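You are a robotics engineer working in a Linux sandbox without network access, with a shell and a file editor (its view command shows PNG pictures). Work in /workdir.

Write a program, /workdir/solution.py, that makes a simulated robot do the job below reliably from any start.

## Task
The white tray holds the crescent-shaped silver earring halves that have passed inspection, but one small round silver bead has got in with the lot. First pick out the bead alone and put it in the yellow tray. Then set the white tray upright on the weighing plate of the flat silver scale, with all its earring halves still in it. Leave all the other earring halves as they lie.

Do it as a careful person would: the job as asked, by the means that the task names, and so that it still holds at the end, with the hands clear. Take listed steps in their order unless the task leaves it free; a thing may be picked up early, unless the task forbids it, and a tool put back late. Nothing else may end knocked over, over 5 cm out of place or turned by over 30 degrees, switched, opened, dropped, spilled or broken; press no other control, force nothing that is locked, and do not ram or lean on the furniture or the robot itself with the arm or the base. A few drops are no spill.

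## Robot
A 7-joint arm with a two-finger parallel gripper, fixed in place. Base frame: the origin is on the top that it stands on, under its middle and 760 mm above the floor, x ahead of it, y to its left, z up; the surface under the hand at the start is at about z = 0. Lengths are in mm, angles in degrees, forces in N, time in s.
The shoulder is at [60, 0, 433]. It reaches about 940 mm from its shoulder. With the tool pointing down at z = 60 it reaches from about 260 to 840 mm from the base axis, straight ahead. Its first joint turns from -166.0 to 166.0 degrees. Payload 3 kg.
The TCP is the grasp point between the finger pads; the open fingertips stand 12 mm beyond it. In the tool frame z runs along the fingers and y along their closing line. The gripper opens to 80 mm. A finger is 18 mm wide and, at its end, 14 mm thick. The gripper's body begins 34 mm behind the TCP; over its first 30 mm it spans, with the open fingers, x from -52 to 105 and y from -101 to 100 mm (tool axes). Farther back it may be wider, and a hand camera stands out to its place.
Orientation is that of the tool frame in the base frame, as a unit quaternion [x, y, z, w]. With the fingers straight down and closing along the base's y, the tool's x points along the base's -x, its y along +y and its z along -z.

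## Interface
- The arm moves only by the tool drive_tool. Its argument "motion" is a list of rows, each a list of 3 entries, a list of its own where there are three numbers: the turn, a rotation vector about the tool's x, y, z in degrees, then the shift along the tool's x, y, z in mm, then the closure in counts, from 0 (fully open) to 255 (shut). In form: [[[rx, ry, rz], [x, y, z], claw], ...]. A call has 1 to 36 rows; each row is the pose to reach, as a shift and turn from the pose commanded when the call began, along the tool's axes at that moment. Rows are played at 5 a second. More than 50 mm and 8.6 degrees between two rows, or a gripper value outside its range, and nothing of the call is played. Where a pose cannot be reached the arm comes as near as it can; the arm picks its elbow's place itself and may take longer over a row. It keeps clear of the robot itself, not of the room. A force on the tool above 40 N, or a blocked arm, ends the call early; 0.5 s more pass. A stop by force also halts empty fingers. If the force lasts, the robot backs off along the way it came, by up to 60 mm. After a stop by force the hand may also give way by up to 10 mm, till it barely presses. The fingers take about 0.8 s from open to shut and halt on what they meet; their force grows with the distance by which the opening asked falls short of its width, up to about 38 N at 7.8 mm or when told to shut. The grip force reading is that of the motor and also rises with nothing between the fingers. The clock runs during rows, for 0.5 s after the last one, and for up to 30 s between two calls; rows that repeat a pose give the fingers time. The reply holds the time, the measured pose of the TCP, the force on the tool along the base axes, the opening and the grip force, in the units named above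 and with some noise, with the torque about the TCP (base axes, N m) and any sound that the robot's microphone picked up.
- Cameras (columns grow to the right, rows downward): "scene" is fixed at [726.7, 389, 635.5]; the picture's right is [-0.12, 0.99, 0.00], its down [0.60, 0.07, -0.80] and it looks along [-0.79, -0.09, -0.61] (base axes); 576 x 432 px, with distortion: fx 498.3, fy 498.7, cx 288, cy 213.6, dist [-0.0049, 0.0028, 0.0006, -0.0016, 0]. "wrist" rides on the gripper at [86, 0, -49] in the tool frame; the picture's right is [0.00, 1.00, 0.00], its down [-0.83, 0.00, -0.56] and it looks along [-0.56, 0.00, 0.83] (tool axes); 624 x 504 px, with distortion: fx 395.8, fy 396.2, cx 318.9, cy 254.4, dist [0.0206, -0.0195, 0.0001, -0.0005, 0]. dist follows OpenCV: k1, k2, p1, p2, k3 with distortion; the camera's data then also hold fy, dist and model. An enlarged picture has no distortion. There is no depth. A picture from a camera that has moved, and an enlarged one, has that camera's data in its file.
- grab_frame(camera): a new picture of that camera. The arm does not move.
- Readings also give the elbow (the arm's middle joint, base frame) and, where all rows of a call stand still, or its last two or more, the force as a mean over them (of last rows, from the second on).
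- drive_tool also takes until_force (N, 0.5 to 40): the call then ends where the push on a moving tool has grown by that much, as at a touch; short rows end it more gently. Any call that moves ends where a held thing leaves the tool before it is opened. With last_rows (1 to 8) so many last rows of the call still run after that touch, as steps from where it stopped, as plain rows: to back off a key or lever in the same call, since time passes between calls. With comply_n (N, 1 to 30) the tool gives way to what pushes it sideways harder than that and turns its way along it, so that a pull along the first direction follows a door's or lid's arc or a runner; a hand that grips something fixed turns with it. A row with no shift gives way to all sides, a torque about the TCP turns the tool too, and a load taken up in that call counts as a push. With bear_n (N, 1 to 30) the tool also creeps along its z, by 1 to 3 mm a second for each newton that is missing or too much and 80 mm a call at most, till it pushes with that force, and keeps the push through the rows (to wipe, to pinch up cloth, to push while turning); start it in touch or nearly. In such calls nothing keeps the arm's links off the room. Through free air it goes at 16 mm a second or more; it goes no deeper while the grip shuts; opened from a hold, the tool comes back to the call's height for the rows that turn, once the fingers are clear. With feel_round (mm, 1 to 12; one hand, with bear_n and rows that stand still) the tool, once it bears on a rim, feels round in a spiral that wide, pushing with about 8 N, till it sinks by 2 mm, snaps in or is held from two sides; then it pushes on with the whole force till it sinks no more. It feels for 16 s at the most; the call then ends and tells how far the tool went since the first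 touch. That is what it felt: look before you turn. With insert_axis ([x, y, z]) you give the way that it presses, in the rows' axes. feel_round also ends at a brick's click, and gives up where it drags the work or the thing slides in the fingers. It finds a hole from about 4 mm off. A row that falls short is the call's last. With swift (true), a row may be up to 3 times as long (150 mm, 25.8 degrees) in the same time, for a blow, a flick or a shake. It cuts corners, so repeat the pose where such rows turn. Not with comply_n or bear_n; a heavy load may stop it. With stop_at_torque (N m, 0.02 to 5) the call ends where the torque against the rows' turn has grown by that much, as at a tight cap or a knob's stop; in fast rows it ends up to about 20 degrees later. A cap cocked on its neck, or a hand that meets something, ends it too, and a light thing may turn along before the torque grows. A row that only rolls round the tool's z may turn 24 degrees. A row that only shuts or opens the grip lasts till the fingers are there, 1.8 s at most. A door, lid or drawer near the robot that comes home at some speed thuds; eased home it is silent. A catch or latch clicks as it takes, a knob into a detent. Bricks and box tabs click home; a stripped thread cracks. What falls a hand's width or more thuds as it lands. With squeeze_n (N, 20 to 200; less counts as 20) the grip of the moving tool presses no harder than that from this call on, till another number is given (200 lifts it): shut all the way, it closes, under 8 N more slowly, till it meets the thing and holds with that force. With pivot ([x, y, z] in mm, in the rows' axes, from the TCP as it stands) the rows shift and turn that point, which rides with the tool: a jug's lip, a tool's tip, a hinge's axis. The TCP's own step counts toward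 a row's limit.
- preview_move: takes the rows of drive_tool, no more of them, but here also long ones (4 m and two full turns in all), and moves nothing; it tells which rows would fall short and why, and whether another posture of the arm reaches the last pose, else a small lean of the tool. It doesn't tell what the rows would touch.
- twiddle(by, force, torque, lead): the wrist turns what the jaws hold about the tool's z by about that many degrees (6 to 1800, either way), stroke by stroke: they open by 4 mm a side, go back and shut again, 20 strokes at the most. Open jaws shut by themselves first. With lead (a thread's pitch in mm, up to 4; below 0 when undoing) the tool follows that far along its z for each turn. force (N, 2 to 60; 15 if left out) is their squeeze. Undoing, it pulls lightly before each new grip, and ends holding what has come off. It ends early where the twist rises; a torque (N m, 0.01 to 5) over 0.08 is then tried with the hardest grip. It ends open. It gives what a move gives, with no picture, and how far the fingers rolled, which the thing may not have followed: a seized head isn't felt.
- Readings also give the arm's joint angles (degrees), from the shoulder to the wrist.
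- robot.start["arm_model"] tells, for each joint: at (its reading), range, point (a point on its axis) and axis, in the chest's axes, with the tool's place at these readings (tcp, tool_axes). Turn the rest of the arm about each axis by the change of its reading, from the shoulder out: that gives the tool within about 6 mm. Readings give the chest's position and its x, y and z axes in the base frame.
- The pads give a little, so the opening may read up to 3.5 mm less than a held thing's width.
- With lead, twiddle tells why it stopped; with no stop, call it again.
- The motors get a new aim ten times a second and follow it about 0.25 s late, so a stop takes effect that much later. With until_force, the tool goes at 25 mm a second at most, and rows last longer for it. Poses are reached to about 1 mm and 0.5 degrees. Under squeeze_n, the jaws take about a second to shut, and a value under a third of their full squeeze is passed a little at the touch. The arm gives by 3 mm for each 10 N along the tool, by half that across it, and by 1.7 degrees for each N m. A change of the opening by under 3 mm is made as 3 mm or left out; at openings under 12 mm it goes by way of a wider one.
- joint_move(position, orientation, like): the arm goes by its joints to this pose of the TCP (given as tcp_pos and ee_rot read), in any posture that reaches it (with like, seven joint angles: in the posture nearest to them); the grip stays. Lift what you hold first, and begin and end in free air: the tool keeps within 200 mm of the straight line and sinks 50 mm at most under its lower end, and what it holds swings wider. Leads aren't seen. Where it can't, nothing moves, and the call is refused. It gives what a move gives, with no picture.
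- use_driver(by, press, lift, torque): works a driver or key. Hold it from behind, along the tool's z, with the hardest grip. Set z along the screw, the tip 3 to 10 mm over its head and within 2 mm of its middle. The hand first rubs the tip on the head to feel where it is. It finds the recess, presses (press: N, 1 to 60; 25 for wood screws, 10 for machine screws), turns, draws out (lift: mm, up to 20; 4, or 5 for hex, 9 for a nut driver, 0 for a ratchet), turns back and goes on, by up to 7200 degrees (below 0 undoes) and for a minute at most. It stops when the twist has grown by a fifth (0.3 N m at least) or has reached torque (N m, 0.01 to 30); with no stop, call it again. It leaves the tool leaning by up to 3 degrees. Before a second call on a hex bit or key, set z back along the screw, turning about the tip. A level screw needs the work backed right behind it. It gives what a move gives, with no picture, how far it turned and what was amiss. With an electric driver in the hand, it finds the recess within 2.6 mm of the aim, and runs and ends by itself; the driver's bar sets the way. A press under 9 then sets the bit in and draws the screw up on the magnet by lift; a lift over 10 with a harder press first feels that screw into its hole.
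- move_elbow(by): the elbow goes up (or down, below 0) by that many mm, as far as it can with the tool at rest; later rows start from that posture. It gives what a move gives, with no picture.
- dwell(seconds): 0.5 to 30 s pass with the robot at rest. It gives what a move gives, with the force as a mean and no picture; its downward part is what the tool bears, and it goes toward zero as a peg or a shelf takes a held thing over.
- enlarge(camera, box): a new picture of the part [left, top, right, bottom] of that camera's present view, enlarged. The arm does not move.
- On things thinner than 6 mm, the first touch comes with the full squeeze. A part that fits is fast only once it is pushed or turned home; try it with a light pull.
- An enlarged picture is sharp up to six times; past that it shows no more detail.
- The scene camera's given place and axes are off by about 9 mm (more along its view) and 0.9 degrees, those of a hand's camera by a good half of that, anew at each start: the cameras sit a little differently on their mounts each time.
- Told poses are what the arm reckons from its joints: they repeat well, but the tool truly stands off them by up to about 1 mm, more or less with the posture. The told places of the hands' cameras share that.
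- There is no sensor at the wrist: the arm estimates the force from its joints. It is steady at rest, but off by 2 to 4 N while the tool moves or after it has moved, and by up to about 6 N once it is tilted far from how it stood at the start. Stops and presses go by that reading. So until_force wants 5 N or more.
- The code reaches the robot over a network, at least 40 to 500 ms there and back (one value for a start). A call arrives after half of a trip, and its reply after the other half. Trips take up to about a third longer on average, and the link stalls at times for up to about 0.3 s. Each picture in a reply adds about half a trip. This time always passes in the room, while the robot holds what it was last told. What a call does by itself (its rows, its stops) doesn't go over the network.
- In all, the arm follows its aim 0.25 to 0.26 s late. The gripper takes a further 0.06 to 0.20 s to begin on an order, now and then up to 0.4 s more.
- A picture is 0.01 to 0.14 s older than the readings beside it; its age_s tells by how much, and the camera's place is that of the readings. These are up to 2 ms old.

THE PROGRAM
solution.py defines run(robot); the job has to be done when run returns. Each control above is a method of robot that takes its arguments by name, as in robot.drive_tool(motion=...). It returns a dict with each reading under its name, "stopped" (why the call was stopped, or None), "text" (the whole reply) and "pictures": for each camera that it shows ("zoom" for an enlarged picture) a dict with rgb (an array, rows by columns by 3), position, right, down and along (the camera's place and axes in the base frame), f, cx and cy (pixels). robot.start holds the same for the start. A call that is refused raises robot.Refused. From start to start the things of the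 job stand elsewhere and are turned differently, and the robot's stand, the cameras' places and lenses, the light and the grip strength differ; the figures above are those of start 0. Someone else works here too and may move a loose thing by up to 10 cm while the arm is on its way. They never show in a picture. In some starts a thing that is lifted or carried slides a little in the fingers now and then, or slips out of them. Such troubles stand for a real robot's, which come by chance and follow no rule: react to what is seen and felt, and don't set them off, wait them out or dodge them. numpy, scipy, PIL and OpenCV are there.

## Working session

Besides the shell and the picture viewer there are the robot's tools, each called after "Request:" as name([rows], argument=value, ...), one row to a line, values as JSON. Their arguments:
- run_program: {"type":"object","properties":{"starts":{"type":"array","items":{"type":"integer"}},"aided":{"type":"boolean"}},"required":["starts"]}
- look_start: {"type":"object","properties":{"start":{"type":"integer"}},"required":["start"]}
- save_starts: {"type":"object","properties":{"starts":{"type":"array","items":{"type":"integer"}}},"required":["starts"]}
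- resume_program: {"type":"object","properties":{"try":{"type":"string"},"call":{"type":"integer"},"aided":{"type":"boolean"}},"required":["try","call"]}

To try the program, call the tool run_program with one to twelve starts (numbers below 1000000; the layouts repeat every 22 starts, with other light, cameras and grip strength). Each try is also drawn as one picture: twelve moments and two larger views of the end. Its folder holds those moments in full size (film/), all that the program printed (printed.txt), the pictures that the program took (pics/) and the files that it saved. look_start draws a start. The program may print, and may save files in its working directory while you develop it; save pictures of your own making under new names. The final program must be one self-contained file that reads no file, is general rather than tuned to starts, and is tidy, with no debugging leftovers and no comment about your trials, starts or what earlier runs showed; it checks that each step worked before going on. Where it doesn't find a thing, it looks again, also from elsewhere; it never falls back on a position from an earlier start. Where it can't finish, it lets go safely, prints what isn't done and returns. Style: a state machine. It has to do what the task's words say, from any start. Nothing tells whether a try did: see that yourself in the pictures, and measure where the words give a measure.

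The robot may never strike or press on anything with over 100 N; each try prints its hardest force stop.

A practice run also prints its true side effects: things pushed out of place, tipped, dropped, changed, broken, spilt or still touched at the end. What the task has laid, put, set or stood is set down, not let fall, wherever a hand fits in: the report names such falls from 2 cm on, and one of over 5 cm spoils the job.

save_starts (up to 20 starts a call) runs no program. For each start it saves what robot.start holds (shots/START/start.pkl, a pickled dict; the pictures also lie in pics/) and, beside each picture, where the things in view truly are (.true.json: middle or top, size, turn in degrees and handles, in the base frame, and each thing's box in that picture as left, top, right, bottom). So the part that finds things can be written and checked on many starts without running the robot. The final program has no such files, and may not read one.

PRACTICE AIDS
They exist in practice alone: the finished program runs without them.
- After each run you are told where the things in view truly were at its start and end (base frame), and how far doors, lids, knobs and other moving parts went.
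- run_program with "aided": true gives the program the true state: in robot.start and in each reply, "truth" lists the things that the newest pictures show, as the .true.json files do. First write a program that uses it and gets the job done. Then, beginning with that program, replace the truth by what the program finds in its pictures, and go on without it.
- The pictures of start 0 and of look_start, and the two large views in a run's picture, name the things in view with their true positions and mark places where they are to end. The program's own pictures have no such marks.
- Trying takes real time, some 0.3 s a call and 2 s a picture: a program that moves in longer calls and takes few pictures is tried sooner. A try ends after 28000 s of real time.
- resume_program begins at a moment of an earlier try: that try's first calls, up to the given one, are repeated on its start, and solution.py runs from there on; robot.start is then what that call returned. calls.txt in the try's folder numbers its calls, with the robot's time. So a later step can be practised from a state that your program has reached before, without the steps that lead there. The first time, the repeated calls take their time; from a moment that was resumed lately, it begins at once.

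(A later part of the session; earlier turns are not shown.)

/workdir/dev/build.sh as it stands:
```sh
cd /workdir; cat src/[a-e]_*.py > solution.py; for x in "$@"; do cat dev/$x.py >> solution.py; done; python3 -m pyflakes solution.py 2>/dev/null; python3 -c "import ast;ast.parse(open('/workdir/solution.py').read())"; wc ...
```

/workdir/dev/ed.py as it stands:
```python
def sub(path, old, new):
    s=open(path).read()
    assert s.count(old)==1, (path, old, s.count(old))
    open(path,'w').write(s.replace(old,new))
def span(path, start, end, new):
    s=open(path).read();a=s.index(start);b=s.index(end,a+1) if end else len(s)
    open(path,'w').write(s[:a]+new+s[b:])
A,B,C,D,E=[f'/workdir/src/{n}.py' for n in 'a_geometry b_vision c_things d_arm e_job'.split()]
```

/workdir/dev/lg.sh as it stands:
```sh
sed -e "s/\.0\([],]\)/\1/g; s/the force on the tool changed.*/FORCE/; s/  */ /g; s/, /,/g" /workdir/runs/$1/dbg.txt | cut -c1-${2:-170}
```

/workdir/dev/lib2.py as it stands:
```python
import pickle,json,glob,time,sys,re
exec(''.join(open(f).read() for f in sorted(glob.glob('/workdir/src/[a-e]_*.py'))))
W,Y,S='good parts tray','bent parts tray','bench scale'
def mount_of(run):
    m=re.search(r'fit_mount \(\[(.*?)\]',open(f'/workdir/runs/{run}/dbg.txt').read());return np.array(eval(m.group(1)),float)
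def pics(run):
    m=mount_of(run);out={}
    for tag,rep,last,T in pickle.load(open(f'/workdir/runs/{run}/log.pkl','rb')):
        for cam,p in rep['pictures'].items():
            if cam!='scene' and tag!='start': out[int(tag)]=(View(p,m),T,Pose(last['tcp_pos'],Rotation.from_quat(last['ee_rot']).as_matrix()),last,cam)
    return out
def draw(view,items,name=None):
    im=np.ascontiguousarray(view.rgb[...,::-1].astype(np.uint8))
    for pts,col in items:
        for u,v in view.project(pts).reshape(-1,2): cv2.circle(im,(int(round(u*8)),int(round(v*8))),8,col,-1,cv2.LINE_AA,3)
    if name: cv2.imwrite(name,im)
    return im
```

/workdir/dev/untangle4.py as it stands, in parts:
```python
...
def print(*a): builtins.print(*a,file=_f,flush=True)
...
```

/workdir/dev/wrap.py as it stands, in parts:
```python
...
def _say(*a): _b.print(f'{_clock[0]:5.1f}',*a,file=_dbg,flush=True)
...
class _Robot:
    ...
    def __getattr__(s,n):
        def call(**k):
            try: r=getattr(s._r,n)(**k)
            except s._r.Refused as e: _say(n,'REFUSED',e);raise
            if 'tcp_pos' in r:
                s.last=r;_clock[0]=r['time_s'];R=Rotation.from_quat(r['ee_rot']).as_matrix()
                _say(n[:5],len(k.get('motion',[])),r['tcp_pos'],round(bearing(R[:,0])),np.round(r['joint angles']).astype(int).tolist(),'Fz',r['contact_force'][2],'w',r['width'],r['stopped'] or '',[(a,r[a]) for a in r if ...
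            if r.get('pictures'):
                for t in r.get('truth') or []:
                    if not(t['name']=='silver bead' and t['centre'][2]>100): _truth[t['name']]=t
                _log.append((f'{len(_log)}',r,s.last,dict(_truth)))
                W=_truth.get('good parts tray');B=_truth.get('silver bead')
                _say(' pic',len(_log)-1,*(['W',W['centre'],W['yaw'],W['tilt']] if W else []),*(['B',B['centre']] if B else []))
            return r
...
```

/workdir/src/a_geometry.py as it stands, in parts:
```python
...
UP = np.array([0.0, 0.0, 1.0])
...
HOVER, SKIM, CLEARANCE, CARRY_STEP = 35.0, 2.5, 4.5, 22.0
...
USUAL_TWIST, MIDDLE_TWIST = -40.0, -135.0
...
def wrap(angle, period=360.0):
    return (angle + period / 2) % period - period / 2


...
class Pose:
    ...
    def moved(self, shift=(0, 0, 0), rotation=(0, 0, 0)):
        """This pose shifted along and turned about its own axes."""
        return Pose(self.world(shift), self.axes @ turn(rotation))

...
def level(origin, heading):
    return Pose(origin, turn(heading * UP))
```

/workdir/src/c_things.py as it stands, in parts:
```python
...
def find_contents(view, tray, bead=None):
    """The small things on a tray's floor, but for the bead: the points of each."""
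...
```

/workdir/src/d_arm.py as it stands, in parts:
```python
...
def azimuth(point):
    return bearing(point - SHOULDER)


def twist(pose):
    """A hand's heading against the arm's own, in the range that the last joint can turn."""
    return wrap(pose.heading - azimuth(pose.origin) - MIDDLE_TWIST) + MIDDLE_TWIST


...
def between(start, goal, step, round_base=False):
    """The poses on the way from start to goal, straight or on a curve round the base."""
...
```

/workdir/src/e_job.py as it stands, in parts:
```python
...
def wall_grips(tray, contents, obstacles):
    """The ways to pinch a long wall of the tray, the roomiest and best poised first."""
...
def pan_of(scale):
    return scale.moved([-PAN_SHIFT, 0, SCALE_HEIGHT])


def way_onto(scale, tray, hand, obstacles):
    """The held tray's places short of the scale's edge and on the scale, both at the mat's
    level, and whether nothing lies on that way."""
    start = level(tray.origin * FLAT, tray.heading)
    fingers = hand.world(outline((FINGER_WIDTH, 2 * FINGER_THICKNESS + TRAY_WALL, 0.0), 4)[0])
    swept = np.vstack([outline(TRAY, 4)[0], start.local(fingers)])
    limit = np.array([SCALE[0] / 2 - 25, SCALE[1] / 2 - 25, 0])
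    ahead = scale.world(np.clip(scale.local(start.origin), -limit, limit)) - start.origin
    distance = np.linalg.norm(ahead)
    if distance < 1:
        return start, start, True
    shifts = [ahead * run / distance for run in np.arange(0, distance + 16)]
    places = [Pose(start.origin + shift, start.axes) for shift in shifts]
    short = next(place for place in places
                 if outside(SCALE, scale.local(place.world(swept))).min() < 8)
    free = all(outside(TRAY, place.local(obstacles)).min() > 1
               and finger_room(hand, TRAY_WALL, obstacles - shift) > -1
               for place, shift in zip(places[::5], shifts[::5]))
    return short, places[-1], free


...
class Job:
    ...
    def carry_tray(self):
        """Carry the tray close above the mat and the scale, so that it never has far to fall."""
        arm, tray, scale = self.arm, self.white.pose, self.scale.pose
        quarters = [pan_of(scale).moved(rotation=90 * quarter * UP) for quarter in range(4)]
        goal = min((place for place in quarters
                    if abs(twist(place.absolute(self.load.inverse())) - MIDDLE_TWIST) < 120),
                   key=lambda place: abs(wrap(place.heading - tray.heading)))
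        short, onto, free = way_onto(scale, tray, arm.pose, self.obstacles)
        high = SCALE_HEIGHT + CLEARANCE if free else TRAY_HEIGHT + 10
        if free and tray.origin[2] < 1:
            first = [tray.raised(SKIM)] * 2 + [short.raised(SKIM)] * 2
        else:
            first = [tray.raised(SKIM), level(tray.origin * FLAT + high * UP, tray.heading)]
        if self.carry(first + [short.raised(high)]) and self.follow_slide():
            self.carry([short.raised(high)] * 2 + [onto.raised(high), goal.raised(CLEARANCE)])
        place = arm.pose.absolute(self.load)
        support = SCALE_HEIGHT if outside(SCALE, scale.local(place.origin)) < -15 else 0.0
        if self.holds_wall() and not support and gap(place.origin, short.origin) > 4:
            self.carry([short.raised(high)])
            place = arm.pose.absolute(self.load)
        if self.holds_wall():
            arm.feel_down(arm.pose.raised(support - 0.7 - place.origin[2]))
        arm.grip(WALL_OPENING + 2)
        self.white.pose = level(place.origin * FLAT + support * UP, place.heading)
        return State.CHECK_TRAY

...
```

Request:
run_program(starts=[4,6,10,23,177], aided=true)

```text
start 4: the program ran to its end; ended at 83 s after 55 calls; force stops 0; side effects: none; picture: runs/032_start4/film.png
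truly, at the start (base frame, mm): silver bead middle [181.0, -198.0, 9.0], turned -45.0 degrees; bent parts tray middle [273.0, -314.0, 10.0], turned 143.0 degrees; good parts tray middle [177.0, -198.0, 10.0], turned -42.0 degrees; bench scale pan top [97.0, -376.0, 18.0], turned -43.0 degrees; recast drawer middle [451.0, -528.0, 178.0], slid to 0.0 (shut 0.0, open 105.0); magnifying glass middle [407.0, -258.0, 9.0], turned -30.0 degrees; samples drawer middle [451.0, -528.0, 126.0], slid to 0.0 (shut 0.0, open 105.0); broken parts tray middle [251.0, -124.0, 10.0], turned -49.0 degrees; bent drawer middle [384.0, -595.0, 178.0], slid to 0.0 (shut 0.0, open 105.0); lid middle [548.0, -413.0, 51.0], turned -41.0 degrees; gold drawer middle [451.0, -528.0, 74.0], slid to 0.0 (shut 0.0, open 105.0); parts shovel middle [283.0, -466.0, 7.0], turned -113.0 degrees; beads drawer middle [384.0, -595.0, 126.0], slid to 0.0 (shut 0.0, open 105.0); packing box middle [548.0, -413.0, 26.0], turned -41.0 degrees; small parts chest middle [386.0, -598.0, 108.0], turned -135.0 degrees; black drawer middle [384.0, -595.0, 74.0], slid to 0.0 (shut 0.0, open 105.0)
truly, at the end (base frame, mm): good parts tray middle [93.0, -369.0, 28.0], turned 25.0 degrees; bench scale pan top [97.0, -376.0, 18.0], turned -43.0 degrees; set-aside earring half middle [113.0, -333.0, 23.0], turned -118.0 degrees; set-aside earring half middle [56.0, -353.0, 23.0], turned 172.0 degrees; set-aside earring half middle [53.0, -377.0, 23.0], turned 92.0 degrees; set-aside earring half middle [65.0, -397.0, 23.0], turned 22.0 degrees; bench scale middle [85.0, -389.0, 9.0], turned -43.0 degrees; tweezers leaf middle [-23.0, -333.0, 4.0], turned to -0.0 degrees (shut 0.0, open 6.0); steel tweezers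 middle [-20.0, -323.0, 4.0], turned 33.0 degrees; bench scale tare button middle [67.0, -489.0, 19.0], slid to -0.0 (shut 0.0, open 2.0); steel weighing dish middle [145.0, -534.0, 15.0], turned -45.0 degrees; rejected broken earring half middle [-116.0, -258.0, 1.0], turned 155.0 degrees; parts shovel middle [283.0, -466.0, 7.0], turned -113.0 degrees; broken parts tray middle [251.0, -124.0, 10.0], turned -49.0 degrees; magnifying glass middle [407.0, -258.0, 9.0], turned -30.0 degrees; black drawer middle [384.0, -595.0, 74.0], slid to 0.0 (shut 0.0, open 105.0)
truly, parts that move: recast drawer slides from 0 (shut) to 105 (open) mm: 0 at the start, 0 to 0 on the way, 0 at the end; samples drawer slides from 0 (shut) to 105 (open) mm: 0 at the start, 0 to 0 on the way, 0 at the end; bent drawer slides from 0 (shut) to 105 (open) mm: 0 at the start, 0 to 0 on the way, 0 at the end; gold drawer slides from 0 (shut) to 105 (open) mm: 0 at the start, 0 to 0 on the way, 0 at the end; beads drawer slides from 0 (shut) to 105 (open) mm: 0 at the start, 0 to 0 on the way, 0 at the end; black drawer slides from 0 (shut) to 105 (open) mm: 0 at the start, 0 to 0 on the way, 0 at the end; rose drawer slides from 0 (shut) to 105 (open) mm: 0 at the start, 0 to 0 on the way, 0 at the end; bench scale tare button slides from 0 (shut) to 2 (open) mm: -0 at the start, -0 to -0 on the way, -0 at the end
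Done.

start 6: the program ran to its end; ended at 81 s after 63 calls; force stops 0; side effects: none; picture: runs/032_start6/film.png
truly, at the start (base frame, mm): silver bead middle [304.0, 216.0, 9.0], turned 45.0 degrees; bent parts tray middle [389.0, 304.0, 10.0], turned 43.0 degrees; good parts tray middle [304.0, 212.0, 10.0], turned 48.0 degrees; bench scale pan top [482.0, 132.0, 18.0], turned 47.0 degrees; bench scale middle [495.0, 120.0, 9.0], turned 47.0 degrees; bench scale tare button middle [595.0, 102.0, 19.0], slid to -0.0 (shut 0.0, open 2.0); tweezers leaf middle [439.0, 12.0, 4.0], turned to -0.0 degrees (shut 0.0, open 6.0); steel tweezers middle [430.0, 15.0, 4.0], turned 123.0 degrees; steel weighing dish middle [640.0, 180.0, 15.0], turned 45.0 degrees; set-aside earring half middle [289.0, 175.0, 5.0], turned 45.0 degrees; set-aside earring half middle [270.0, 189.0, 5.0], turned 115.0 degrees; parts shovel middle [572.0, 318.0, 7.0], turned -23.0 degrees; rose drawer middle [769.0, 351.0, 178.0], slid to 0.0 (shut 0.0, open 105.0); bent drawer middle [702.0, 419.0, 178.0], slid to 0.0 (shut 0.0, open 105.0); broken parts tray middle [230.0, 286.0, 10.0], turned 41.0 degrees; rings drawer middle [769.0, 351.0, 126.0], slid to 0.0 (shut 0.0, open 105.0)
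truly, at the end (base frame, mm): silver bead middle [390.0, 303.0, 9.0], turned 34.0 degrees; bent parts tray middle [389.0, 304.0, 10.0], turned 43.0 degrees; good parts tray middle [482.0, 133.0, 28.0], turned 47.0 degrees; bench scale pan top [482.0, 132.0, 18.0], turned 47.0 degrees; bench scale tare button middle [595.0, 102.0, 19.0], slid to -0.0 (shut 0.0, open 2.0); steel weighing dish middle [640.0, 180.0, 15.0], turned 45.0 degrees; set-aside earring half middle [466.0, 96.0, 23.0], turned 44.0 degrees; bench scale middle [495.0, 120.0, 9.0], turned 47.0 degrees; set-aside earring half middle [486.0, 174.0, 23.0], turned -96.0 degrees; set-aside earring half middle [447.0, 111.0, 23.0], turned 114.0 degrees; set-aside earring half middle [441.0, 134.0, 23.0], turned -166.0 degrees; tweezers leaf middle [439.0, 12.0, 4.0], turned to -0.0 degrees (shut 0.0, open 6.0); steel tweezers middle [430.0, 15.0, 4.0], turned 123.0 degrees; parts shovel middle [572.0, 318.0, 7.0], turned -23.0 degrees; seconds drawer middle [769.0, 351.0, 74.0], slid to 0.0 (shut 0.0, open 105.0); beads drawer middle [702.0, 419.0, 126.0], slid to 0.0 (shut 0.0, open 105.0)
truly, parts that move: bench scale tare button slides from 0 (shut) to 2 (open) mm: -0 at the start, -0 to -0 on the way, -0 at the end; tweezers leaf turns from 0 (shut) to 6 (open) degrees: -0 at the start, -0 to -0 on the way, -0 at the end; rose drawer slides from 0 (shut) to 105 (open) mm: 0 at the start, 0 to 0 on the way, 0 at the end; bent drawer slides from 0 (shut) to 105 (open) mm: 0 at the start, 0 to 0 on the way, 0 at the end; rings drawer slides from 0 (shut) to 105 (open) mm: 0 at the start, 0 to 0 on the way, 0 at the end; beads drawer slides from 0 (shut) to 105 (open) mm: 0 at the start, 0 to 0 on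 the way, 0 at the end; recast drawer slides from 0 (shut) to 105 (open) mm: 0 at the start, 0 to 0 on the way, 0 at the end; samples drawer slides from 0 (shut) to 105 (open) mm: 0 at the start, 0 to 0 on the way, 0 at the end
Done.

start 10: the program ran to its end; ended at 75 s after 53 calls; force stops 0; side effects: none; picture: runs/032_start10/film.png
truly, at the start (base frame, mm): silver bead middle [304.0, 216.0, 9.0], turned 45.0 degrees; bent parts tray middle [389.0, 304.0, 10.0], turned 43.0 degrees; good parts tray middle [304.0, 212.0, 10.0], turned 48.0 degrees; bench scale pan top [482.0, 132.0, 18.0], turned 47.0 degrees; magnifying glass middle [364.0, 442.0, 9.0], turned 60.0 degrees; broken parts tray middle [230.0, 286.0, 10.0], turned 41.0 degrees; set-aside earring half middle [308.0, 253.0, 5.0], turned -95.0 degrees; lid middle [520.0, 583.0, 51.0], turned 49.0 degrees; recast drawer middle [634.0, 486.0, 178.0], slid to 0.0 (shut 0.0, open 105.0); set-aside earring half middle [263.0, 213.0, 5.0], turned -165.0 degrees; packing box middle [520.0, 583.0, 26.0], turned 49.0 degrees; samples drawer middle [634.0, 486.0, 126.0], slid to 0.0 (shut 0.0, open 105.0); set-aside earring half middle [270.0, 189.0, 5.0], turned 115.0 degrees; set-aside earring half middle [289.0, 175.0, 5.0], turned 45.0 degrees; gold drawer middle [634.0, 486.0, 74.0], slid to 0.0 (shut 0.0, open 105.0)
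truly, at the end (base frame, mm): silver bead middle [389.0, 304.0, 9.0], turned 44.0 degrees; bent parts tray middle [389.0, 304.0, 10.0], turned 43.0 degrees; good parts tray middle [483.0, 132.0, 28.0], turned 47.0 degrees; bench scale pan top [482.0, 132.0, 18.0], turned 47.0 degrees; bench scale tare button middle [595.0, 102.0, 19.0], slid to -0.0 (shut 0.0, open 2.0); steel weighing dish middle [640.0, 180.0, 15.0], turned 45.0 degrees; set-aside earring half middle [467.0, 95.0, 23.0], turned 44.0 degrees; bench scale middle [495.0, 120.0, 9.0], turned 47.0 degrees; set-aside earring half middle [487.0, 173.0, 23.0], turned -96.0 degrees; set-aside earring half middle [448.0, 109.0, 23.0], turned 114.0 degrees; set-aside earring half middle [442.0, 133.0, 23.0], turned -166.0 degrees; rose drawer middle [769.0, 352.0, 178.0], slid to 0.0 (shut 0.0, open 105.0); tweezers leaf middle [439.0, 12.0, 4.0], turned to -0.0 degrees (shut 0.0, open 6.0); steel tweezers middle [430.0, 15.0, 4.0], turned 123.0 degrees; rings drawer middle [769.0, 352.0, 126.0], slid to 0.0 (shut 0.0, open 105.0); bent drawer middle [702.0, 419.0, 178.0], slid to 0.0 (shut 0.0, open 105.0)
truly, parts that move: recast drawer slides from 0 (shut) to 105 (open) mm: 0 at the start, 0 to 0 on the way, 0 at the end; samples drawer slides from 0 (shut) to 105 (open) mm: 0 at the start, 0 to 0 on the way, 0 at the end; gold drawer slides from 0 (shut) to 105 (open) mm: 0 at the start, 0 to 0 on the way, 0 at the end; bent drawer slides from 0 (shut) to 105 (open) mm: 0 at the start, 0 to 0 on the way, 0 at the end; beads drawer slides from 0 (shut) to 105 (open) mm: 0 at the start, 0 to 0 on the way, 0 at the end; rose drawer slides from 0 (shut) to 105 (open) mm: 0 at the start, 0 to 0 on the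 way, 0 at the end; tweezers leaf turns from 0 (shut) to 6 (open) degrees: -0 at the start, -0 to -0 on the way, -0 at the end; bench scale tare button slides from 0 (shut) to 2 (open) mm: -0 at the start, -0 to -0 on the way, -0 at the end
Done.

start 23: the program ran to its end; ended at 117 s after 78 calls; force stops 0; side effects: none; picture: runs/032_start23/film.png
truly, at the start (base frame, mm): silver bead middle [62.0, 318.0, 9.0], turned 90.0 degrees; bent parts tray middle [68.0, 484.0, 10.0], turned -85.0 degrees; good parts tray middle [65.0, 315.0, 10.0], turned 93.0 degrees; bench scale pan top [247.0, 384.0, 18.0], turned 92.0 degrees; broken parts tray middle [-40.0, 315.0, 10.0], turned 86.0 degrees; set-aside earring half middle [38.0, 346.0, 5.0], turned -50.0 degrees; set-aside earring half middle [57.0, 275.0, 5.0], turned 160.0 degrees; set-aside earring half middle [80.0, 278.0, 5.0], turned 90.0 degrees; magnifying glass middle [-55.0, 520.0, 9.0], turned 105.0 degrees
truly, at the end (base frame, mm): silver bead middle [69.0, 485.0, 9.0], turned 88.0 degrees; bent parts tray middle [68.0, 484.0, 10.0], turned -85.0 degrees; good parts tray middle [246.0, 385.0, 28.0], turned -178.0 degrees; bench scale pan top [247.0, 384.0, 18.0], turned 92.0 degrees; bench scale tare button middle [349.0, 443.0, 19.0], slid to -0.0 (shut 0.0, open 2.0); set-aside earring half middle [283.0, 399.0, 23.0], turned 179.0 degrees; set-aside earring half middle [286.0, 376.0, 23.0], turned -111.0 degrees; steel weighing dish middle [325.0, 530.0, 15.0], turned 90.0 degrees; set-aside earring half middle [274.0, 355.0, 23.0], turned -31.0 degrees; bench scale middle [265.0, 385.0, 9.0], turned 92.0 degrees; set-aside earring half middle [214.0,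 359.0, 23.0], turned 39.0 degrees; tweezers leaf middle [301.0, 269.0, 4.0], turned to -0.0 degrees (shut 0.0, open 6.0); steel tweezers middle [293.0, 264.0, 4.0], turned 168.0 degrees; parts shovel middle [179.0, 579.0, 7.0], turned 22.0 degrees; seconds drawer middle [295.0, 742.0, 74.0], slid to 0.0 (shut 0.0, open 105.0); small parts chest middle [200.0, 746.0, 108.0], turned 0.0 degrees
truly, parts that move: bench scale tare button slides from 0 (shut) to 2 (open) mm: -0 at the start, -0 to -0 on the way, -0 at the end; black drawer slides from 0 (shut) to 105 (open) mm: 0 at the start, 0 to 0 on the way, 0 at the end; rings drawer slides from 0 (shut) to 105 (open) mm: 0 at the start, 0 to 0 on the way, 0 at the end; tweezers leaf turns from 0 (shut) to 6 (open) degrees: -0 at the start, -0 to -0 on the way, -0 at the end; seconds drawer slides from 0 (shut) to 105 (open) mm: 0 at the start, 0 to 0 on the way, 0 at the end; copper drawer slides from 0 (shut) to 105 (open) mm: 0 at the start, 0 to 0 on the way, 0 at the end; returns drawer slides from 0 (shut) to 105 (open) mm: 0 at the start, 0 to 0 on the way, 0 at the end
Done.

start 177: the program ran to its end; ended at 131 s after 79 calls; force stops 0; side effects: none; picture: runs/032_start177/film.png
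truly, at the start (base frame, mm): silver bead middle [62.0, 318.0, 9.0], turned 90.0 degrees; bent parts tray middle [68.0, 484.0, 10.0], turned -85.0 degrees; good parts tray middle [65.0, 315.0, 10.0], turned 93.0 degrees; bench scale pan top [247.0, 384.0, 18.0], turned 92.0 degrees; magnifying glass middle [-55.0, 520.0, 9.0], turned 105.0 degrees; broken parts tray middle [-40.0, 315.0, 10.0], turned 86.0 degrees; lid middle [-45.0, 730.0, 51.0], turned 94.0 degrees; packing box middle [-45.0, 730.0, 26.0], turned 94.0 degrees
truly, at the end (base frame, mm): silver bead middle [68.0, 485.0, 9.0], turned 89.0 degrees; bent parts tray middle [68.0, 484.0, 10.0], turned -85.0 degrees; good parts tray middle [248.0, 384.0, 28.0], turned -178.0 degrees; bench scale pan top [247.0, 384.0, 18.0], turned 92.0 degrees; bench scale tare button middle [349.0, 443.0, 19.0], slid to -0.0 (shut 0.0, open 2.0); set-aside earring half middle [286.0, 399.0, 23.0], turned 178.0 degrees; set-aside earring half middle [289.0, 375.0, 23.0], turned -111.0 degrees; steel weighing dish middle [325.0, 530.0, 15.0], turned 90.0 degrees; set-aside earring half middle [276.0, 354.0, 23.0], turned -31.0 degrees; bench scale middle [265.0, 385.0, 9.0], turned 92.0 degrees; set-aside earring half middle [216.0, 359.0, 23.0], turned 39.0 degrees; tweezers leaf middle [301.0, 269.0, 4.0], turned to -0.0 degrees (shut 0.0, open 6.0); steel tweezers middle [293.0, 264.0, 4.0], turned 168.0 degrees; bent drawer middle [200.0, 742.0, 178.0], slid to 0.0 (shut 0.0, open 105.0); parts shovel middle [179.0, 579.0, 7.0], turned 22.0 degrees; beads drawer middle [200.0, 742.0, 126.0], slid to 0.0 (shut 0.0, open 105.0)
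truly, parts that move: recast drawer slides from 0 (shut) to 105 (open) mm: 0 at the start, 0 to 0 on the way, 0 at the end; bent drawer slides from 0 (shut) to 105 (open) mm: 0 at the start, 0 to 0 on the way, 0 at the end; samples drawer slides from 0 (shut) to 105 (open) mm: 0 at the start, 0 to 0 on the way, 0 at the end; beads drawer slides from 0 (shut) to 105 (open) mm: 0 at the start, 0 to 0 on the way, 0 at the end; gold drawer slides from 0 (shut) to 105 (open) mm: 0 at the start, 0 to 0 on the way, 0 at the end; tweezers leaf turns from 0 (shut) to 6 (open) degrees: -0 at the start, -0 to -0 on the way, -0 at the end; plated drawer slides from 0 (shut) to 105 (open) mm: 0 at the start, 0 to 0 on the way, 0 at the end; black drawer slides from 0 (shut) to 105 (open) mm: 0 at the start, 0 to 0 on the way, 0 at the end
Done.
```

```bash
cd /workdir; sh dev/lg.sh 032_start4 170 | sed -n '/way_onto/,/carry_tray/p'; echo; sh dev/lg.sh 032_start6 150 | sed -n '/find_bead State.PICK/,/check_bead State.FIND_SCALE/p' | grep -v -E "spot_tray|settled|can_reach True" | head -50; grep -h "agreed" runs/032_*/dbg.txt | awk '{print $3,$4}' | tr '\n' ';'
```

```text
 64.9 way_onto (P(148.2,-230.6,0.0 h137.7 t0.0) P(91,-297.4,0.0 h137.7 t0.0) True) 
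 67.9 drive 8 [175.6,-201.9,40] -42 [-44,40,-19,168,-27,-25,-172] Fz -2.6 w 2.4 
 67.9 pic 22 W [149,-231,32] -42.0 0 B [273,-314,9]
 67.9 follow_slide True 
 67.9 hold P(-0.9,-39.4,18.1 h179.9 t3.9) tray P(148.4,-230.4,21.9 h137.7 t0.0)
 72.5 drive 19 [82.3,-330.2,41.5] 25 [-45,54,-46,145,-76,-32,-208] Fz -0.6 w 2.2 [('out of reach,approached as far as the arm can','row 16 (row 16: joint 6,7 at its end (
 73.8 drive 3 [82.5,-330.7,41.1] 25 [-45,54,-46,145,-76,-32,-208] Fz -0.5 w 2.4 stopped in row 3: FORCE
 75.1 drive 3 [82.6,-330.7,41.1] 25 [-45,54,-46,145,-76,-32,-208] Fz 0.2 w 2.4 stopped in row 3: FORCE
 75.1 feel_down False 
 76.8 drive 3 [82.6,-330.6,41.1] 25 [-45,54,-46,145,-76,-32,-208] Fz -1.0 w 14.3 
 76.8 carry_tray State.CHECK_TRAY 

 21.8 find_bead State.PICK_BEAD 
 24.2 drive 3 [304.2,215.5,52.1] 1 [49,35,-14,157,-37,-13,-109] Fz -0.5 w 19.8 
 24.2 pic 12 W [304,212,10] 48.0 0 B [334,213,9]
 24.2 find_bead None 
 24.2 pick_bead State.FIND_BEAD 
 25.4 drive 2 [304.5,216.1,65] 1 [47,31,-13,158,-38,-11,-109] Fz -1.1 w 19.8 
 26.7 drive 3 [325.4,212.3,109.9] -1 [29,20,0,160,-39,0,-110] Fz -0.5 w 79.8 
 26.7 pic 13 W [304,212,10] 48.0 0 B [334,213,9]
 26.7 pic 14 W [304,212,10] 48.0 0 B [334,213,9]
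 26.7 find_bead [333.6,213.8,8.5] 
 26.7 find_contents ([126] [160] [142] [204]) 
 26.7 find_bead State.PICK_BEAD 
 29.6 drive 6 [333.9,213.8,51.6] -32 [41,34,-8,155,-26,-10,-88] Fz -0.6 w 20.0 
 29.6 pic 15 W [304,212,10] 48.0 0 B [334,213,9]
 29.6 find_bead [333.6,213.8,8.5] 
 32.1 drive 8 [333.2,214.3,17.8] -32 [42,42,-9,152,-25,-14,-88] Fz -0.5 w 20.0 
 32.1 feel_down True 
 33.9 drive 3 [333.4,214.4,17.9] -32 [41,41,-8,151,-25,-13,-88] Fz -1.4 w 8.0 
 35.1 drive 3 [332.8,213.8,44.8] -32 [40,35,-8,154,-26,-10,-88] Fz -1.0 w 8.0 
 35.1 pick_bead State.PLACE_BEAD 
 36.7 drive 5 [389.5,304.3,44.9] -27 [36,38,2,138,-22,4,-93] Fz -1.4 w 8.2 
 36.7 pic 16 W [304,212,10] 48.0 0 B [390,304,36]
 36.7 agreed 0.83 0.6
 36.7 still_there True 
 39.0 drive 7 [388.4,303.7,17.9] -27 [38,43,0,136,-22,1,-92] Fz -1.0 w 8.2 
 39.0 feel_down True 
 40.4 drive 3 [389.4,304,17.9] -27 [38,43,1,136,-22,1,-92] Fz -1.1 w 20.2 
 40.4 place_bead State.CHECK_BEAD 
 42.2 drive 5 [388.3,303.7,64.8] -27 [35,34,4,140,-22,6,-93] Fz -0.7 w 20.2 
 43.9 drive 5 [410.7,304.8,110] 1 [21,29,15,140,-30,14,-118] Fz -2.7 w 80.0 
 43.9 pic 17 W [304,212,10] 48.0 0 B [390,303,9]
 43.9 pic 18 W [304,212,10] 48.0 0 B [390,303,9]
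 43.9 find_bead [390.1,303.7,8.5] 
 43.9 check_bead State.FIND_SCALE 
0.82 0.2;0.74 0.7;0.8 0.2;0.51 0.8;0.55 0.3;0.64 0.5;0.85 0.3;0.73 0.3;0.83 0.6;0.71 0.7;
```

```bash
cd /workdir && sh dev/lg.sh 032_start177 110 | grep -E "drive|joint|move_|State" | head -32; sh dev/lg.sh 032_start177 110 | sed -n '/way_onto/,/carry_tray/p'
```

```text
 3.3 drive 5 [-271.2,490.1,310.4] -180 [12,-51,101,113,56,68,90] Fz -0.4 w 80.0 
 3.3 joint_move REFUSED it found no way there; nothing moved
 6.4 drive 9 [-271.2,489.3,419.8] -180 [15,-48,90,107,49,79,92] Fz -1.4 w 80.0 
 7.8 drive 3 [-253.8,464.2,420] -180 [22,-47,85,113,48,78,91] Fz -0.3 w 80.0 
 9.1 move_ 0 [-253.9,464.3,420] -180 [22,-47,85,113,48,78,91] Fz -0.1 w 80.0 [('out of reach,approached as far
 9.1 joint_move REFUSED it found no way there; nothing moved
 12.4 drive 11 [-419.9,287.8,420.2] -155 [47,-49,84,113,50,79,90] Fz -1.3 w 80.0 
 14.2 move_ 0 [-420.1,287.8,420.3] -155 [47,-16,97,116,18,62,111] Fz -0.4 w 80.0 [('out of reach,approached as
 14.2 joint_move REFUSED it found no way there; nothing moved
 17.6 drive 11 [-496.4,56.9,420.6] -130 [74,-25,93,116,28,66,104] Fz -0.5 w 80.0 
 18.9 move_ 0 [-495.9,58.1,420.5] -130 [72,-16,97,116,18,63,111] Fz -0.2 w 80.0 [('out of reach,approached as 
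 18.9 joint_move REFUSED it found no way there; nothing moved
 22.3 drive 11 [-470,-183.5,420.4] -105 [99,-26,92,116,29,66,104] Fz 0.5 w 80.0 
 23.8 move_ 0 [-470,-183.1,420.5] -105 [89,-8,108,117,9,61,117] Fz -0.6 w 80.0 [('out of reach,approached as f
 23.8 joint_move REFUSED it found no way there; nothing moved
 27.1 drive 11 [-342.6,-389.9,421] -80 [124,-26,92,115,28,66,104] Fz -0.4 w 80.0 
 28.7 move_ 0 [-343,-389.4,420.9] -80 [114,-8,107,117,9,61,117] Fz -0.6 w 80.0 [('out of reach,approached as f
 28.7 joint_move REFUSED it found no way there; nothing moved
 32.1 drive 11 [-140.2,-522.9,420.7] -55 [148,-22,94,116,25,65,106] Fz -0.3 w 80.0 
 33.5 move_ 0 [-140.2,-522.9,420.8] -55 [144,-12,102,116,14,62,114] Fz 0.8 w 80.0 [('out of reach,approached a
 42.1 joint 0 [125.7,456.4,310] 62 [83,-4,-2,143,0,41,-160] Fz -0.4 w 80.0 
 42.1 survey State.CALIBRATE [2.6s]
 48.1 drive 14 [117.2,300.3,169.3] -31 [74,1,4,172,-2,6,-69] Fz 0.2 w 80.0 
 53.3 drive 12 [82.6,337.1,109.7] 46 [79,20,-1,161,-36,-1,-113] Fz 1.2 w 80.0 
 53.3 calibrate State.FIND_YELLOW [1.9s]
 57.2 drive 6 [74.4,503,110.4] 48 [70,32,15,133,-26,18,-121] Fz -0.5 w 80.0 
 57.2 find_yellow State.FIND_BEAD 
 60.4 drive 6 [79.4,331.6,110.8] 47 [80,20,-2,162,-35,-1,-114] Fz -0.3 w 80.0 
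 60.4 find_bead State.PICK_BEAD 
 64.4 drive 3 [61.5,317.6,51.3] 50 [98,35,-15,158,-34,-15,-111] Fz 0.0 w 20.2 
 67.4 drive 8 [60.9,318.4,17.5] 49 [100,43,-15,155,-32,-19,-111] Fz 1.1 w 20.2 
 69.5 drive 3 [60.8,318.4,17.7] 49 [100,43,-15,155,-32,-19,-111] Fz 1.1 w 8.0 
102.2 way_onto (P(109.8,318.4,0.0 h92.8 t0.0) P(197.6,324.6,0.0 h92.8 t0.0) True) 
105.2 drive 8 [70.6,317,39.7] 93 [105,41,-26,153,-56,-20,-133] Fz -0.9 w 2.4 
105.2 pic 22 W [109,318,32] 93.0 0 B [68,485,9]
105.2 follow_slide True 
105.2 hold P(0.2,39.2,17.3 h-0.2 t0.2) tray P(109.7,318.7,22.4 h92.8 t0.0)
110.4 drive 19 [248.8,345.9,39.1] -179 [75,48,-23,122,-126,-21,-174] Fz -0.9 w 2.4 
111.8 drive 2 [248.6,345.8,35.4] -178 [75,49,-22,121,-126,-21,-175] Fz 0.6 w 2.4 stopped in row 2: FORCE
111.8 feel_down True 
113.5 drive 3 [248.8,345.6,35.4] -178 [75,49,-22,121,-126,-21,-175] Fz -1.2 w 14.4 
113.5 carry_tray State.CHECK_TRAY 
```

```bash
cd /workdir && sh dev/lg.sh 032_start177 140 | sed -n '/find_scale State/,/way_onto/p' | grep -E "drive|can_reach"; python3 - <<'E'
exec(open('/workdir/dev/lib2.py').read())
P=pics('032_start177');v,T,h,l,c=P[19];print(c,h.origin,h.heading)
tray=level([65,315,0],93);cont=np.vstack(find_contents(v,tray))
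for hand,o in list(wall_grips(tray,cont,np.array([[0,0,0.]])))[:4]:
    ps=between(h,hand.moved(-HOVER*UP),60.,round_base=True)
    print(np.round(hand.origin),round(twist(hand)),len(ps))
E
```

```text
 90.8 drive 13 [79.4,329.6,110.5] 47 [79,20,-2,161,-41,-1,-110] Fz 0.5 w 79.6 
 90.8 can_reach False 
 90.8 can_reach False 
 90.8 can_reach True 
 95.3 drive 8 [26,313.6,52.6] 93 [111,37,-24,155,-56,-17,-127] Fz -0.4 w 25.6 
 96.8 drive 3 [26.1,313.6,52.5] 93 [111,37,-24,155,-56,-17,-127] Fz -0.4 w 11.6 
 99.9 drive 9 [25.8,313.5,17.3] 93 [113,46,-24,152,-48,-23,-131] Fz 0.4 w 11.6 
102.2 drive 3 [25.8,313.6,17.3] 93 [113,46,-24,152,-48,-23,-131] Fz 0.5 w 2.4 
zoom [ 79.4 329.6 110.5] 47.02903526412712
[ 26. 313.  18.] -183 18
[104. 317.  18.] -169 18
[ 26. 313.  18.] -3 7
[ 26. 318.  18.] -183 18
```

```bash
cd /workdir && python3 - <<'E'
exec(open('/workdir/dev/ed.py').read())
sub(E,'def way_onto(','''def place_on_pan(scale, tray, hand):
    """The held tray's place on the pan's middle, square to it, with the least turn of the wrist."""
    pan = pan_of(scale)
    unturned = twist(hand) + azimuth(hand.origin) - azimuth(pan.origin)
    turns = wrap(pan.heading - tray.heading, 90) + np.array([0, -90, 90])
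    beyond = np.maximum(0, abs(unturned + turns - MIDDLE_TWIST) - 120)
    return level(pan.origin, tray.heading + turns[beyond.argmin()])


def way_onto(''')
span(E,'        quarters = [pan_of','        short, onto, free','''        goal = place_on_pan(scale, tray, arm.pose)
''')
w=open('dev/wrap.py').read()
w=w.replace("            if 'tcp_pos' in r:","            if n=='preview_move' and 'fall short' in r['text']: _say('preview',r['text'][:400])\n            if 'tcp_pos' in r:")
open('dev/wrap.py','w').write(w)
E
sh dev/build.sh wrap
```

```text
1142 solution.py
```

Request:
run_program(starts=[1,4,88], aided=true)

```text
start 1: the program ran to its end; ended at 77 s after 57 calls; force stops 0; side effects: none; picture: runs/033_start1/film.png
truly, at the start (base frame, mm): silver bead middle [62.0, 318.0, 9.0], turned 90.0 degrees; bent parts tray middle [68.0, 484.0, 10.0], turned -85.0 degrees; good parts tray middle [65.0, 315.0, 10.0], turned 93.0 degrees; bench scale pan top [247.0, 384.0, 18.0], turned 92.0 degrees; recast drawer middle [105.0, 742.0, 178.0], slid to 0.0 (shut 0.0, open 105.0); samples drawer middle [105.0, 742.0, 126.0], slid to 0.0 (shut 0.0, open 105.0); bent drawer middle [200.0, 742.0, 178.0], slid to 0.0 (shut 0.0, open 105.0); silver bead middle [216.0, 709.0, 121.0], turned 90.0 degrees; parts shovel middle [179.0, 579.0, 7.0], turned 22.0 degrees; magnifying glass middle [-55.0, 520.0, 9.0], turned 105.0 degrees; set-aside earring half middle [39.0, 346.0, 5.0], turned -50.0 degrees; beads drawer middle [200.0, 742.0, 126.0], slid to 0.0 (shut 0.0, open 105.0); gold drawer middle [105.0, 742.0, 74.0], slid to 0.0 (shut 0.0, open 105.0); small parts chest middle [200.0, 746.0, 108.0], turned 0.0 degrees; black drawer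 middle [200.0, 742.0, 74.0], slid to 0.0 (shut 0.0, open 105.0); rose drawer middle [295.0, 742.0, 178.0], slid to 0.0 (shut 0.0, open 105.0)
truly, at the end (base frame, mm): silver bead middle [69.0, 485.0, 9.0], turned 87.0 degrees; bent parts tray middle [68.0, 484.0, 10.0], turned -85.0 degrees; good parts tray middle [248.0, 386.0, 28.0], turned 2.0 degrees; bench scale pan top [247.0, 384.0, 18.0], turned 92.0 degrees; bench scale tare button middle [349.0, 443.0, 19.0], slid to -0.0 (shut 0.0, open 2.0); set-aside earring half middle [280.0, 412.0, 23.0], turned -141.0 degrees; steel weighing dish middle [325.0, 530.0, 15.0], turned 90.0 degrees; bench scale middle [265.0, 385.0, 9.0], turned 92.0 degrees; set-aside earring half middle [220.0, 416.0, 23.0], turned 149.0 degrees; set-aside earring half middle [207.0, 395.0, 23.0], turned 69.0 degrees; set-aside earring half middle [210.0, 371.0, 23.0], turned -1.0 degrees; tweezers leaf middle [302.0, 269.0, 4.0], turned to -0.0 degrees (shut 0.0, open 6.0); steel tweezers middle [293.0, 264.0, 4.0], turned 168.0 degrees; rings drawer middle [295.0, 742.0, 126.0], slid to 0.0 (shut 0.0, open 105.0); bent drawer middle [200.0, 742.0, 178.0], slid to 0.0 (shut 0.0, open 105.0); parts shovel middle [179.0, 579.0, 7.0], turned 22.0 degrees
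truly, parts that move: recast drawer slides from 0 (shut) to 105 (open) mm: 0 at the start, 0 to 0 on the way, 0 at the end; samples drawer slides from 0 (shut) to 105 (open) mm: 0 at the start, 0 to 0 on the way, 0 at the end; bent drawer slides from 0 (shut) to 105 (open) mm: 0 at the start, 0 to 0 on the way, 0 at the end; beads drawer slides from 0 (shut) to 105 (open) mm: 0 at the start, 0 to 0 on the way, 0 at the end; gold drawer slides from 0 (shut) to 105 (open) mm: 0 at the start, 0 to 0 on the way, 0 at the end; black drawer slides from 0 (shut) to 105 (open) mm: 0 at the start, 0 to 0 on the way, 0 at the end; rose drawer slides from 0 (shut) to 105 (open) mm: 0 at the start, 0 to 0 on the way, 0 at the end; tweezers leaf turns from 0 (shut) to 6 (open) degrees: -0 at the start, -0 to -0 on the way, -0 at the end
Done.

start 4: the program ran to its end; ended at 87 s after 57 calls; force stops 0; side effects: none; picture: runs/033_start4/film.png
truly, at the start (base frame, mm): silver bead middle [181.0, -198.0, 9.0], turned -45.0 degrees; bent parts tray middle [273.0, -314.0, 10.0], turned 143.0 degrees; good parts tray middle [177.0, -198.0, 10.0], turned -42.0 degrees; bench scale pan top [97.0, -376.0, 18.0], turned -43.0 degrees; recast drawer middle [451.0, -528.0, 178.0], slid to 0.0 (shut 0.0, open 105.0); magnifying glass middle [407.0, -258.0, 9.0], turned -30.0 degrees; samples drawer middle [451.0, -528.0, 126.0], slid to 0.0 (shut 0.0, open 105.0); broken parts tray middle [251.0, -124.0, 10.0], turned -49.0 degrees; bent drawer middle [384.0, -595.0, 178.0], slid to 0.0 (shut 0.0, open 105.0); lid middle [548.0, -413.0, 51.0], turned -41.0 degrees; gold drawer middle [451.0, -528.0, 74.0], slid to 0.0 (shut 0.0, open 105.0); parts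 shovel middle [283.0, -466.0, 7.0], turned -113.0 degrees; beads drawer middle [384.0, -595.0, 126.0], slid to 0.0 (shut 0.0, open 105.0); packing box middle [548.0, -413.0, 26.0], turned -41.0 degrees; small parts chest middle [386.0, -598.0, 108.0], turned -135.0 degrees; black drawer middle [384.0, -595.0, 74.0], slid to 0.0 (shut 0.0, open 105.0)
truly, at the end (base frame, mm): silver bead middle [273.0, -315.0, 9.0], turned -44.0 degrees; bent parts tray middle [273.0, -314.0, 10.0], turned 143.0 degrees; good parts tray middle [98.0, -377.0, 28.0], turned -133.0 degrees; bench scale pan top [97.0, -376.0, 18.0], turned -43.0 degrees; bench scale tare button middle [67.0, -489.0, 19.0], slid to -0.0 (shut 0.0, open 2.0); set-aside earring half middle [94.0, -418.0, 23.0], turned 84.0 degrees; bench scale middle [85.0, -389.0, 9.0], turned -43.0 degrees; steel weighing dish middle [145.0, -534.0, 15.0], turned -45.0 degrees; set-aside earring half middle [139.0, -378.0, 23.0], turned 14.0 degrees; set-aside earring half middle [114.0, -341.0, 23.0], turned -136.0 degrees; set-aside earring half middle [133.0, -355.0, 23.0], turned -66.0 degrees; tweezers leaf middle [-23.0, -333.0, 4.0], turned to -0.0 degrees (shut 0.0, open 6.0); steel tweezers middle [-20.0, -323.0, 4.0], turned 33.0 degrees; rings drawer middle [317.0, -663.0, 126.0], slid to 0.0 (shut 0.0, open 105.0); parts shovel middle [283.0, -466.0, 7.0], turned -113.0 degrees; rejected broken earring half middle [-116.0, -258.0, 1.0], turned 155.0 degrees
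truly, parts that move: recast drawer slides from 0 (shut) to 105 (open) mm: 0 at the start, 0 to 0 on the way, 0 at the end; samples drawer slides from 0 (shut) to 105 (open) mm: 0 at the start, 0 to 0 on the way, 0 at the end; bent drawer slides from 0 (shut) to 105 (open) mm: 0 at the start, 0 to 0 on the way, 0 at the end; gold drawer slides from 0 (shut) to 105 (open) mm: 0 at the start, 0 to 0 on the way, 0 at the end; beads drawer slides from 0 (shut) to 105 (open) mm: 0 at the start, 0 to 0 on the way, 0 at the end; black drawer slides from 0 (shut) to 105 (open) mm: 0 at the start, 0 to 0 on the way, 0 at the end; rose drawer slides from 0 (shut) to 105 (open) mm: 0 at the start, 0 to 0 on the way, 0 at the end; bench scale tare button slides from 0 (shut) to 2 (open) mm: -0 at the start, -0 to -0 on the way, -0 at the end
Done.

start 88: the program ran to its end; ended at 71 s after 58 calls; force stops 0; side effects: none; picture: runs/033_start88/film.png
truly, at the start (base frame, mm): silver bead middle [62.0, 318.0, 9.0], turned 90.0 degrees; bent parts tray middle [83.0, 460.0, 10.0], turned 94.0 degrees; good parts tray middle [65.0, 315.0, 10.0], turned 93.0 degrees; bench scale pan top [247.0, 384.0, 18.0], turned 92.0 degrees; broken parts tray middle [-40.0, 315.0, 10.0], turned 86.0 degrees; set-aside earring half middle [38.0, 346.0, 5.0], turned -50.0 degrees; magnifying glass middle [-55.0, 520.0, 9.0], turned 105.0 degrees; set-aside earring half middle [57.0, 275.0, 5.0], turned 160.0 degrees; set-aside earring half middle [80.0, 278.0, 5.0], turned 90.0 degrees
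truly, at the end (base frame, mm): silver bead middle [82.0, 460.0, 9.0], turned 87.0 degrees; bent parts tray middle [83.0, 460.0, 10.0], turned 94.0 degrees; good parts tray middle [249.0, 386.0, 28.0], turned 2.0 degrees; bench scale pan top [247.0, 384.0, 18.0], turned 92.0 degrees; bench scale tare button middle [349.0, 443.0, 19.0], slid to -0.0 (shut 0.0, open 2.0); set-aside earring half middle [281.0, 412.0, 23.0], turned -141.0 degrees; steel weighing dish middle [325.0, 530.0, 15.0], turned 90.0 degrees; bench scale middle [265.0, 385.0, 9.0], turned 92.0 degrees; set-aside earring half middle [221.0, 416.0, 23.0], turned 149.0 degrees; set-aside earring half middle [208.0, 395.0, 23.0], turned 69.0 degrees; set-aside earring half middle [211.0, 372.0, 23.0], turned -1.0 degrees; tweezers leaf middle [301.0, 269.0, 4.0], turned to -0.0 degrees (shut 0.0, open 6.0); steel tweezers middle [293.0, 264.0, 4.0], turned 168.0 degrees; parts shovel middle [179.0, 579.0, 7.0], turned 22.0 degrees; seconds drawer middle [295.0, 742.0, 74.0], slid to 0.0 (shut 0.0, open 105.0); beads drawer middle [200.0, 742.0, 126.0], slid to 0.0 (shut 0.0, open 105.0)
truly, parts that move: beads drawer slides from 0 (shut) to 105 (open) mm: 0 at the start, 0 to 0 on the way, 0 at the end; gold drawer slides from 0 (shut) to 105 (open) mm: 0 at the start, 0 to 0 on the way, 0 at the end; black drawer slides from 0 (shut) to 105 (open) mm: 0 at the start, 0 to 0 on the way, 0 at the end; bench scale tare button slides from 0 (shut) to 2 (open) mm: -0 at the start, -0 to -0 on the way, -0 at the end; tweezers leaf turns from 0 (shut) to 6 (open) degrees: -0 at the start, -0 to -0 on the way, -0 at the end; rings drawer slides from 0 (shut) to 105 (open) mm: 0 at the start, 0 to 0 on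 the way, 0 at the end; seconds drawer slides from 0 (shut) to 105 (open) mm: 0 at the start, 0 to 0 on the way, 0 at the end; copper drawer slides from 0 (shut) to 105 (open) mm: 0 at the start, 0 to 0 on the way, 0 at the end
Done.
```

```bash
cd /workdir && grep -h preview runs/033_start1/dbg.txt | cut -c1-330; for r in 1 88 4; do sh dev/lg.sh 033_start$r 110 | sed -n '/things_on_mat/,/carry_tray/p' | grep -E "drive|hold"; echo; done
```

```text
 50.7 preview would fall short: row 19 (row 19: the arm would meet the robot's body; short by 35.0 mm and 0.0 degrees; no clear posture reaches the last pose from here; it does with the tool turned by [-10.0, -11.0, 0.0] degrees about the base axes)
 50.7 preview would fall short: row 19 (row 19: the arm would meet the robot's body; short by 28.0 mm and 0.0 degrees; no clear posture reaches the last pose from here; it does with the tool turned by [-10.0, -11.0, 0.0] degrees about the base axes)
 54.2 drive 8 [26.4,313.6,52.6] 93 [110,37,-24,155,-57,-16,-127] Fz 1.1 w 29.9 
 55.4 drive 3 [26.4,313.7,52.5] 93 [110,37,-24,155,-57,-17,-127] Fz 0.9 w 12.1 
 58.4 drive 9 [26,313.6,17.2] 93 [114,46,-24,152,-52,-22,-128] Fz 2.5 w 12.1 
 60.2 drive 3 [25.9,313.6,17.2] 93 [114,46,-25,152,-52,-22,-128] Fz 3.2 w 2.4 
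 62.6 drive 7 [71.8,316.2,47.4] 93 [104,39,-26,153,-61,-18,-130] Fz -0.4 w 2.4 
 62.6 hold P(-0.2,39.2,17.2 h-0.1 t0.2) tray P(110.9,318.4,30.1 h93.0 t0.1)
 67.8 drive 21 [247.2,424.8,39.9] 2 [55,40,6,134,-32,6,-91] Fz 1.6 w 2.4 
 69.1 drive 3 [247.1,424.7,35] 2 [55,41,5,134,-32,6,-91] Fz 3.9 w 2.4 
 70.6 drive 3 [247,424.7,34.9] 2 [55,41,5,134,-32,6,-91] Fz 3.1 w 14.5 

 48.4 drive 8 [26.7,312.3,52.4] 93 [109,36,-22,156,-54,-16,-130] Fz 0.6 w 30.0 
 49.6 drive 3 [26.4,312.4,52.5] 93 [109,36,-23,156,-54,-16,-130] Fz 1.4 w 12.0 
 52.3 drive 9 [25.7,313.6,17.5] 93 [112,45,-22,153,-46,-22,-134] Fz 0.0 w 12.0 
 54.1 drive 3 [25.6,313.7,17.5] 93 [112,45,-22,153,-46,-22,-134] Fz 0.1 w 2.5 
 56.5 drive 8 [71.9,315.8,40] 93 [103,40,-24,154,-54,-19,-137] Fz -0.4 w 2.5 
 56.5 hold P(0.8,39.4,17.5 h0.1 t0.1) tray P(111.3,317.1,22.5 h93.0 t0.0)
 61.6 drive 21 [247.8,424.1,40.4] 2 [57,40,4,135,-28,5,-94] Fz -0.2 w 2.4 
 62.7 drive 3 [248.2,424.5,39.3] 2 [57,40,4,135,-28,5,-94] Fz 1.0 w 2.4 stopped in row 2: FORCE
 63.9 drive 2 [248,424.8,39.3] 2 [57,40,4,135,-28,5,-94] Fz 0.8 w 2.4 stopped in row 2: FORCE
 65.3 drive 3 [248.1,424.8,39.3] 2 [57,40,4,135,-28,5,-94] Fz 0.0 w 14.4 

 60.4 drive 10 [205.4,-170.8,53.1] -42 [-30,38,-24,170,-34,-25,-157] Fz -1.2 w 21.1 
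 61.8 drive 3 [205.4,-170.8,53.1] -42 [-30,38,-24,170,-34,-26,-157] Fz -1.2 w 12.1 
 65.3 drive 9 [203.6,-168.9,18.2] -42 [-38,46,-13,167,-19,-29,-169] Fz -1.5 w 12.1 
 67.6 drive 3 [203.7,-168.9,18.3] -42 [-38,46,-13,167,-19,-29,-169] Fz -1.3 w 2.4 
 70.6 drive 8 [174.1,-202.8,40.8] -42 [-44,40,-19,168,-27,-25,-172] Fz -2.0 w 2.4 
 70.6 hold P(-0.9,-38.8,18.8 h-179.7 t3.6) tray P(147.1,-230.7,21.9 h137.2 t0.1)
 76.1 drive 21 [126.4,-403.3,41.2] -133 [-88,37,5,145,-4,0,-127] Fz -0.9 w 2.2 
 77.4 drive 2 [126.3,-403.7,40.8] -133 [-88,37,5,145,-4,0,-127] Fz -0.1 w 2.2 stopped in row 2: FORCE
 78.7 drive 2 [126.4,-403.7,40.8] -133 [-88,37,5,145,-5,0,-127] Fz 1.6 w 2.2 stopped in row 2: FORCE
 80.3 drive 3 [126.4,-403.7,40.8] -133 [-88,37,5,145,-5,0,-127] Fz -1.1 w 14.3 
```

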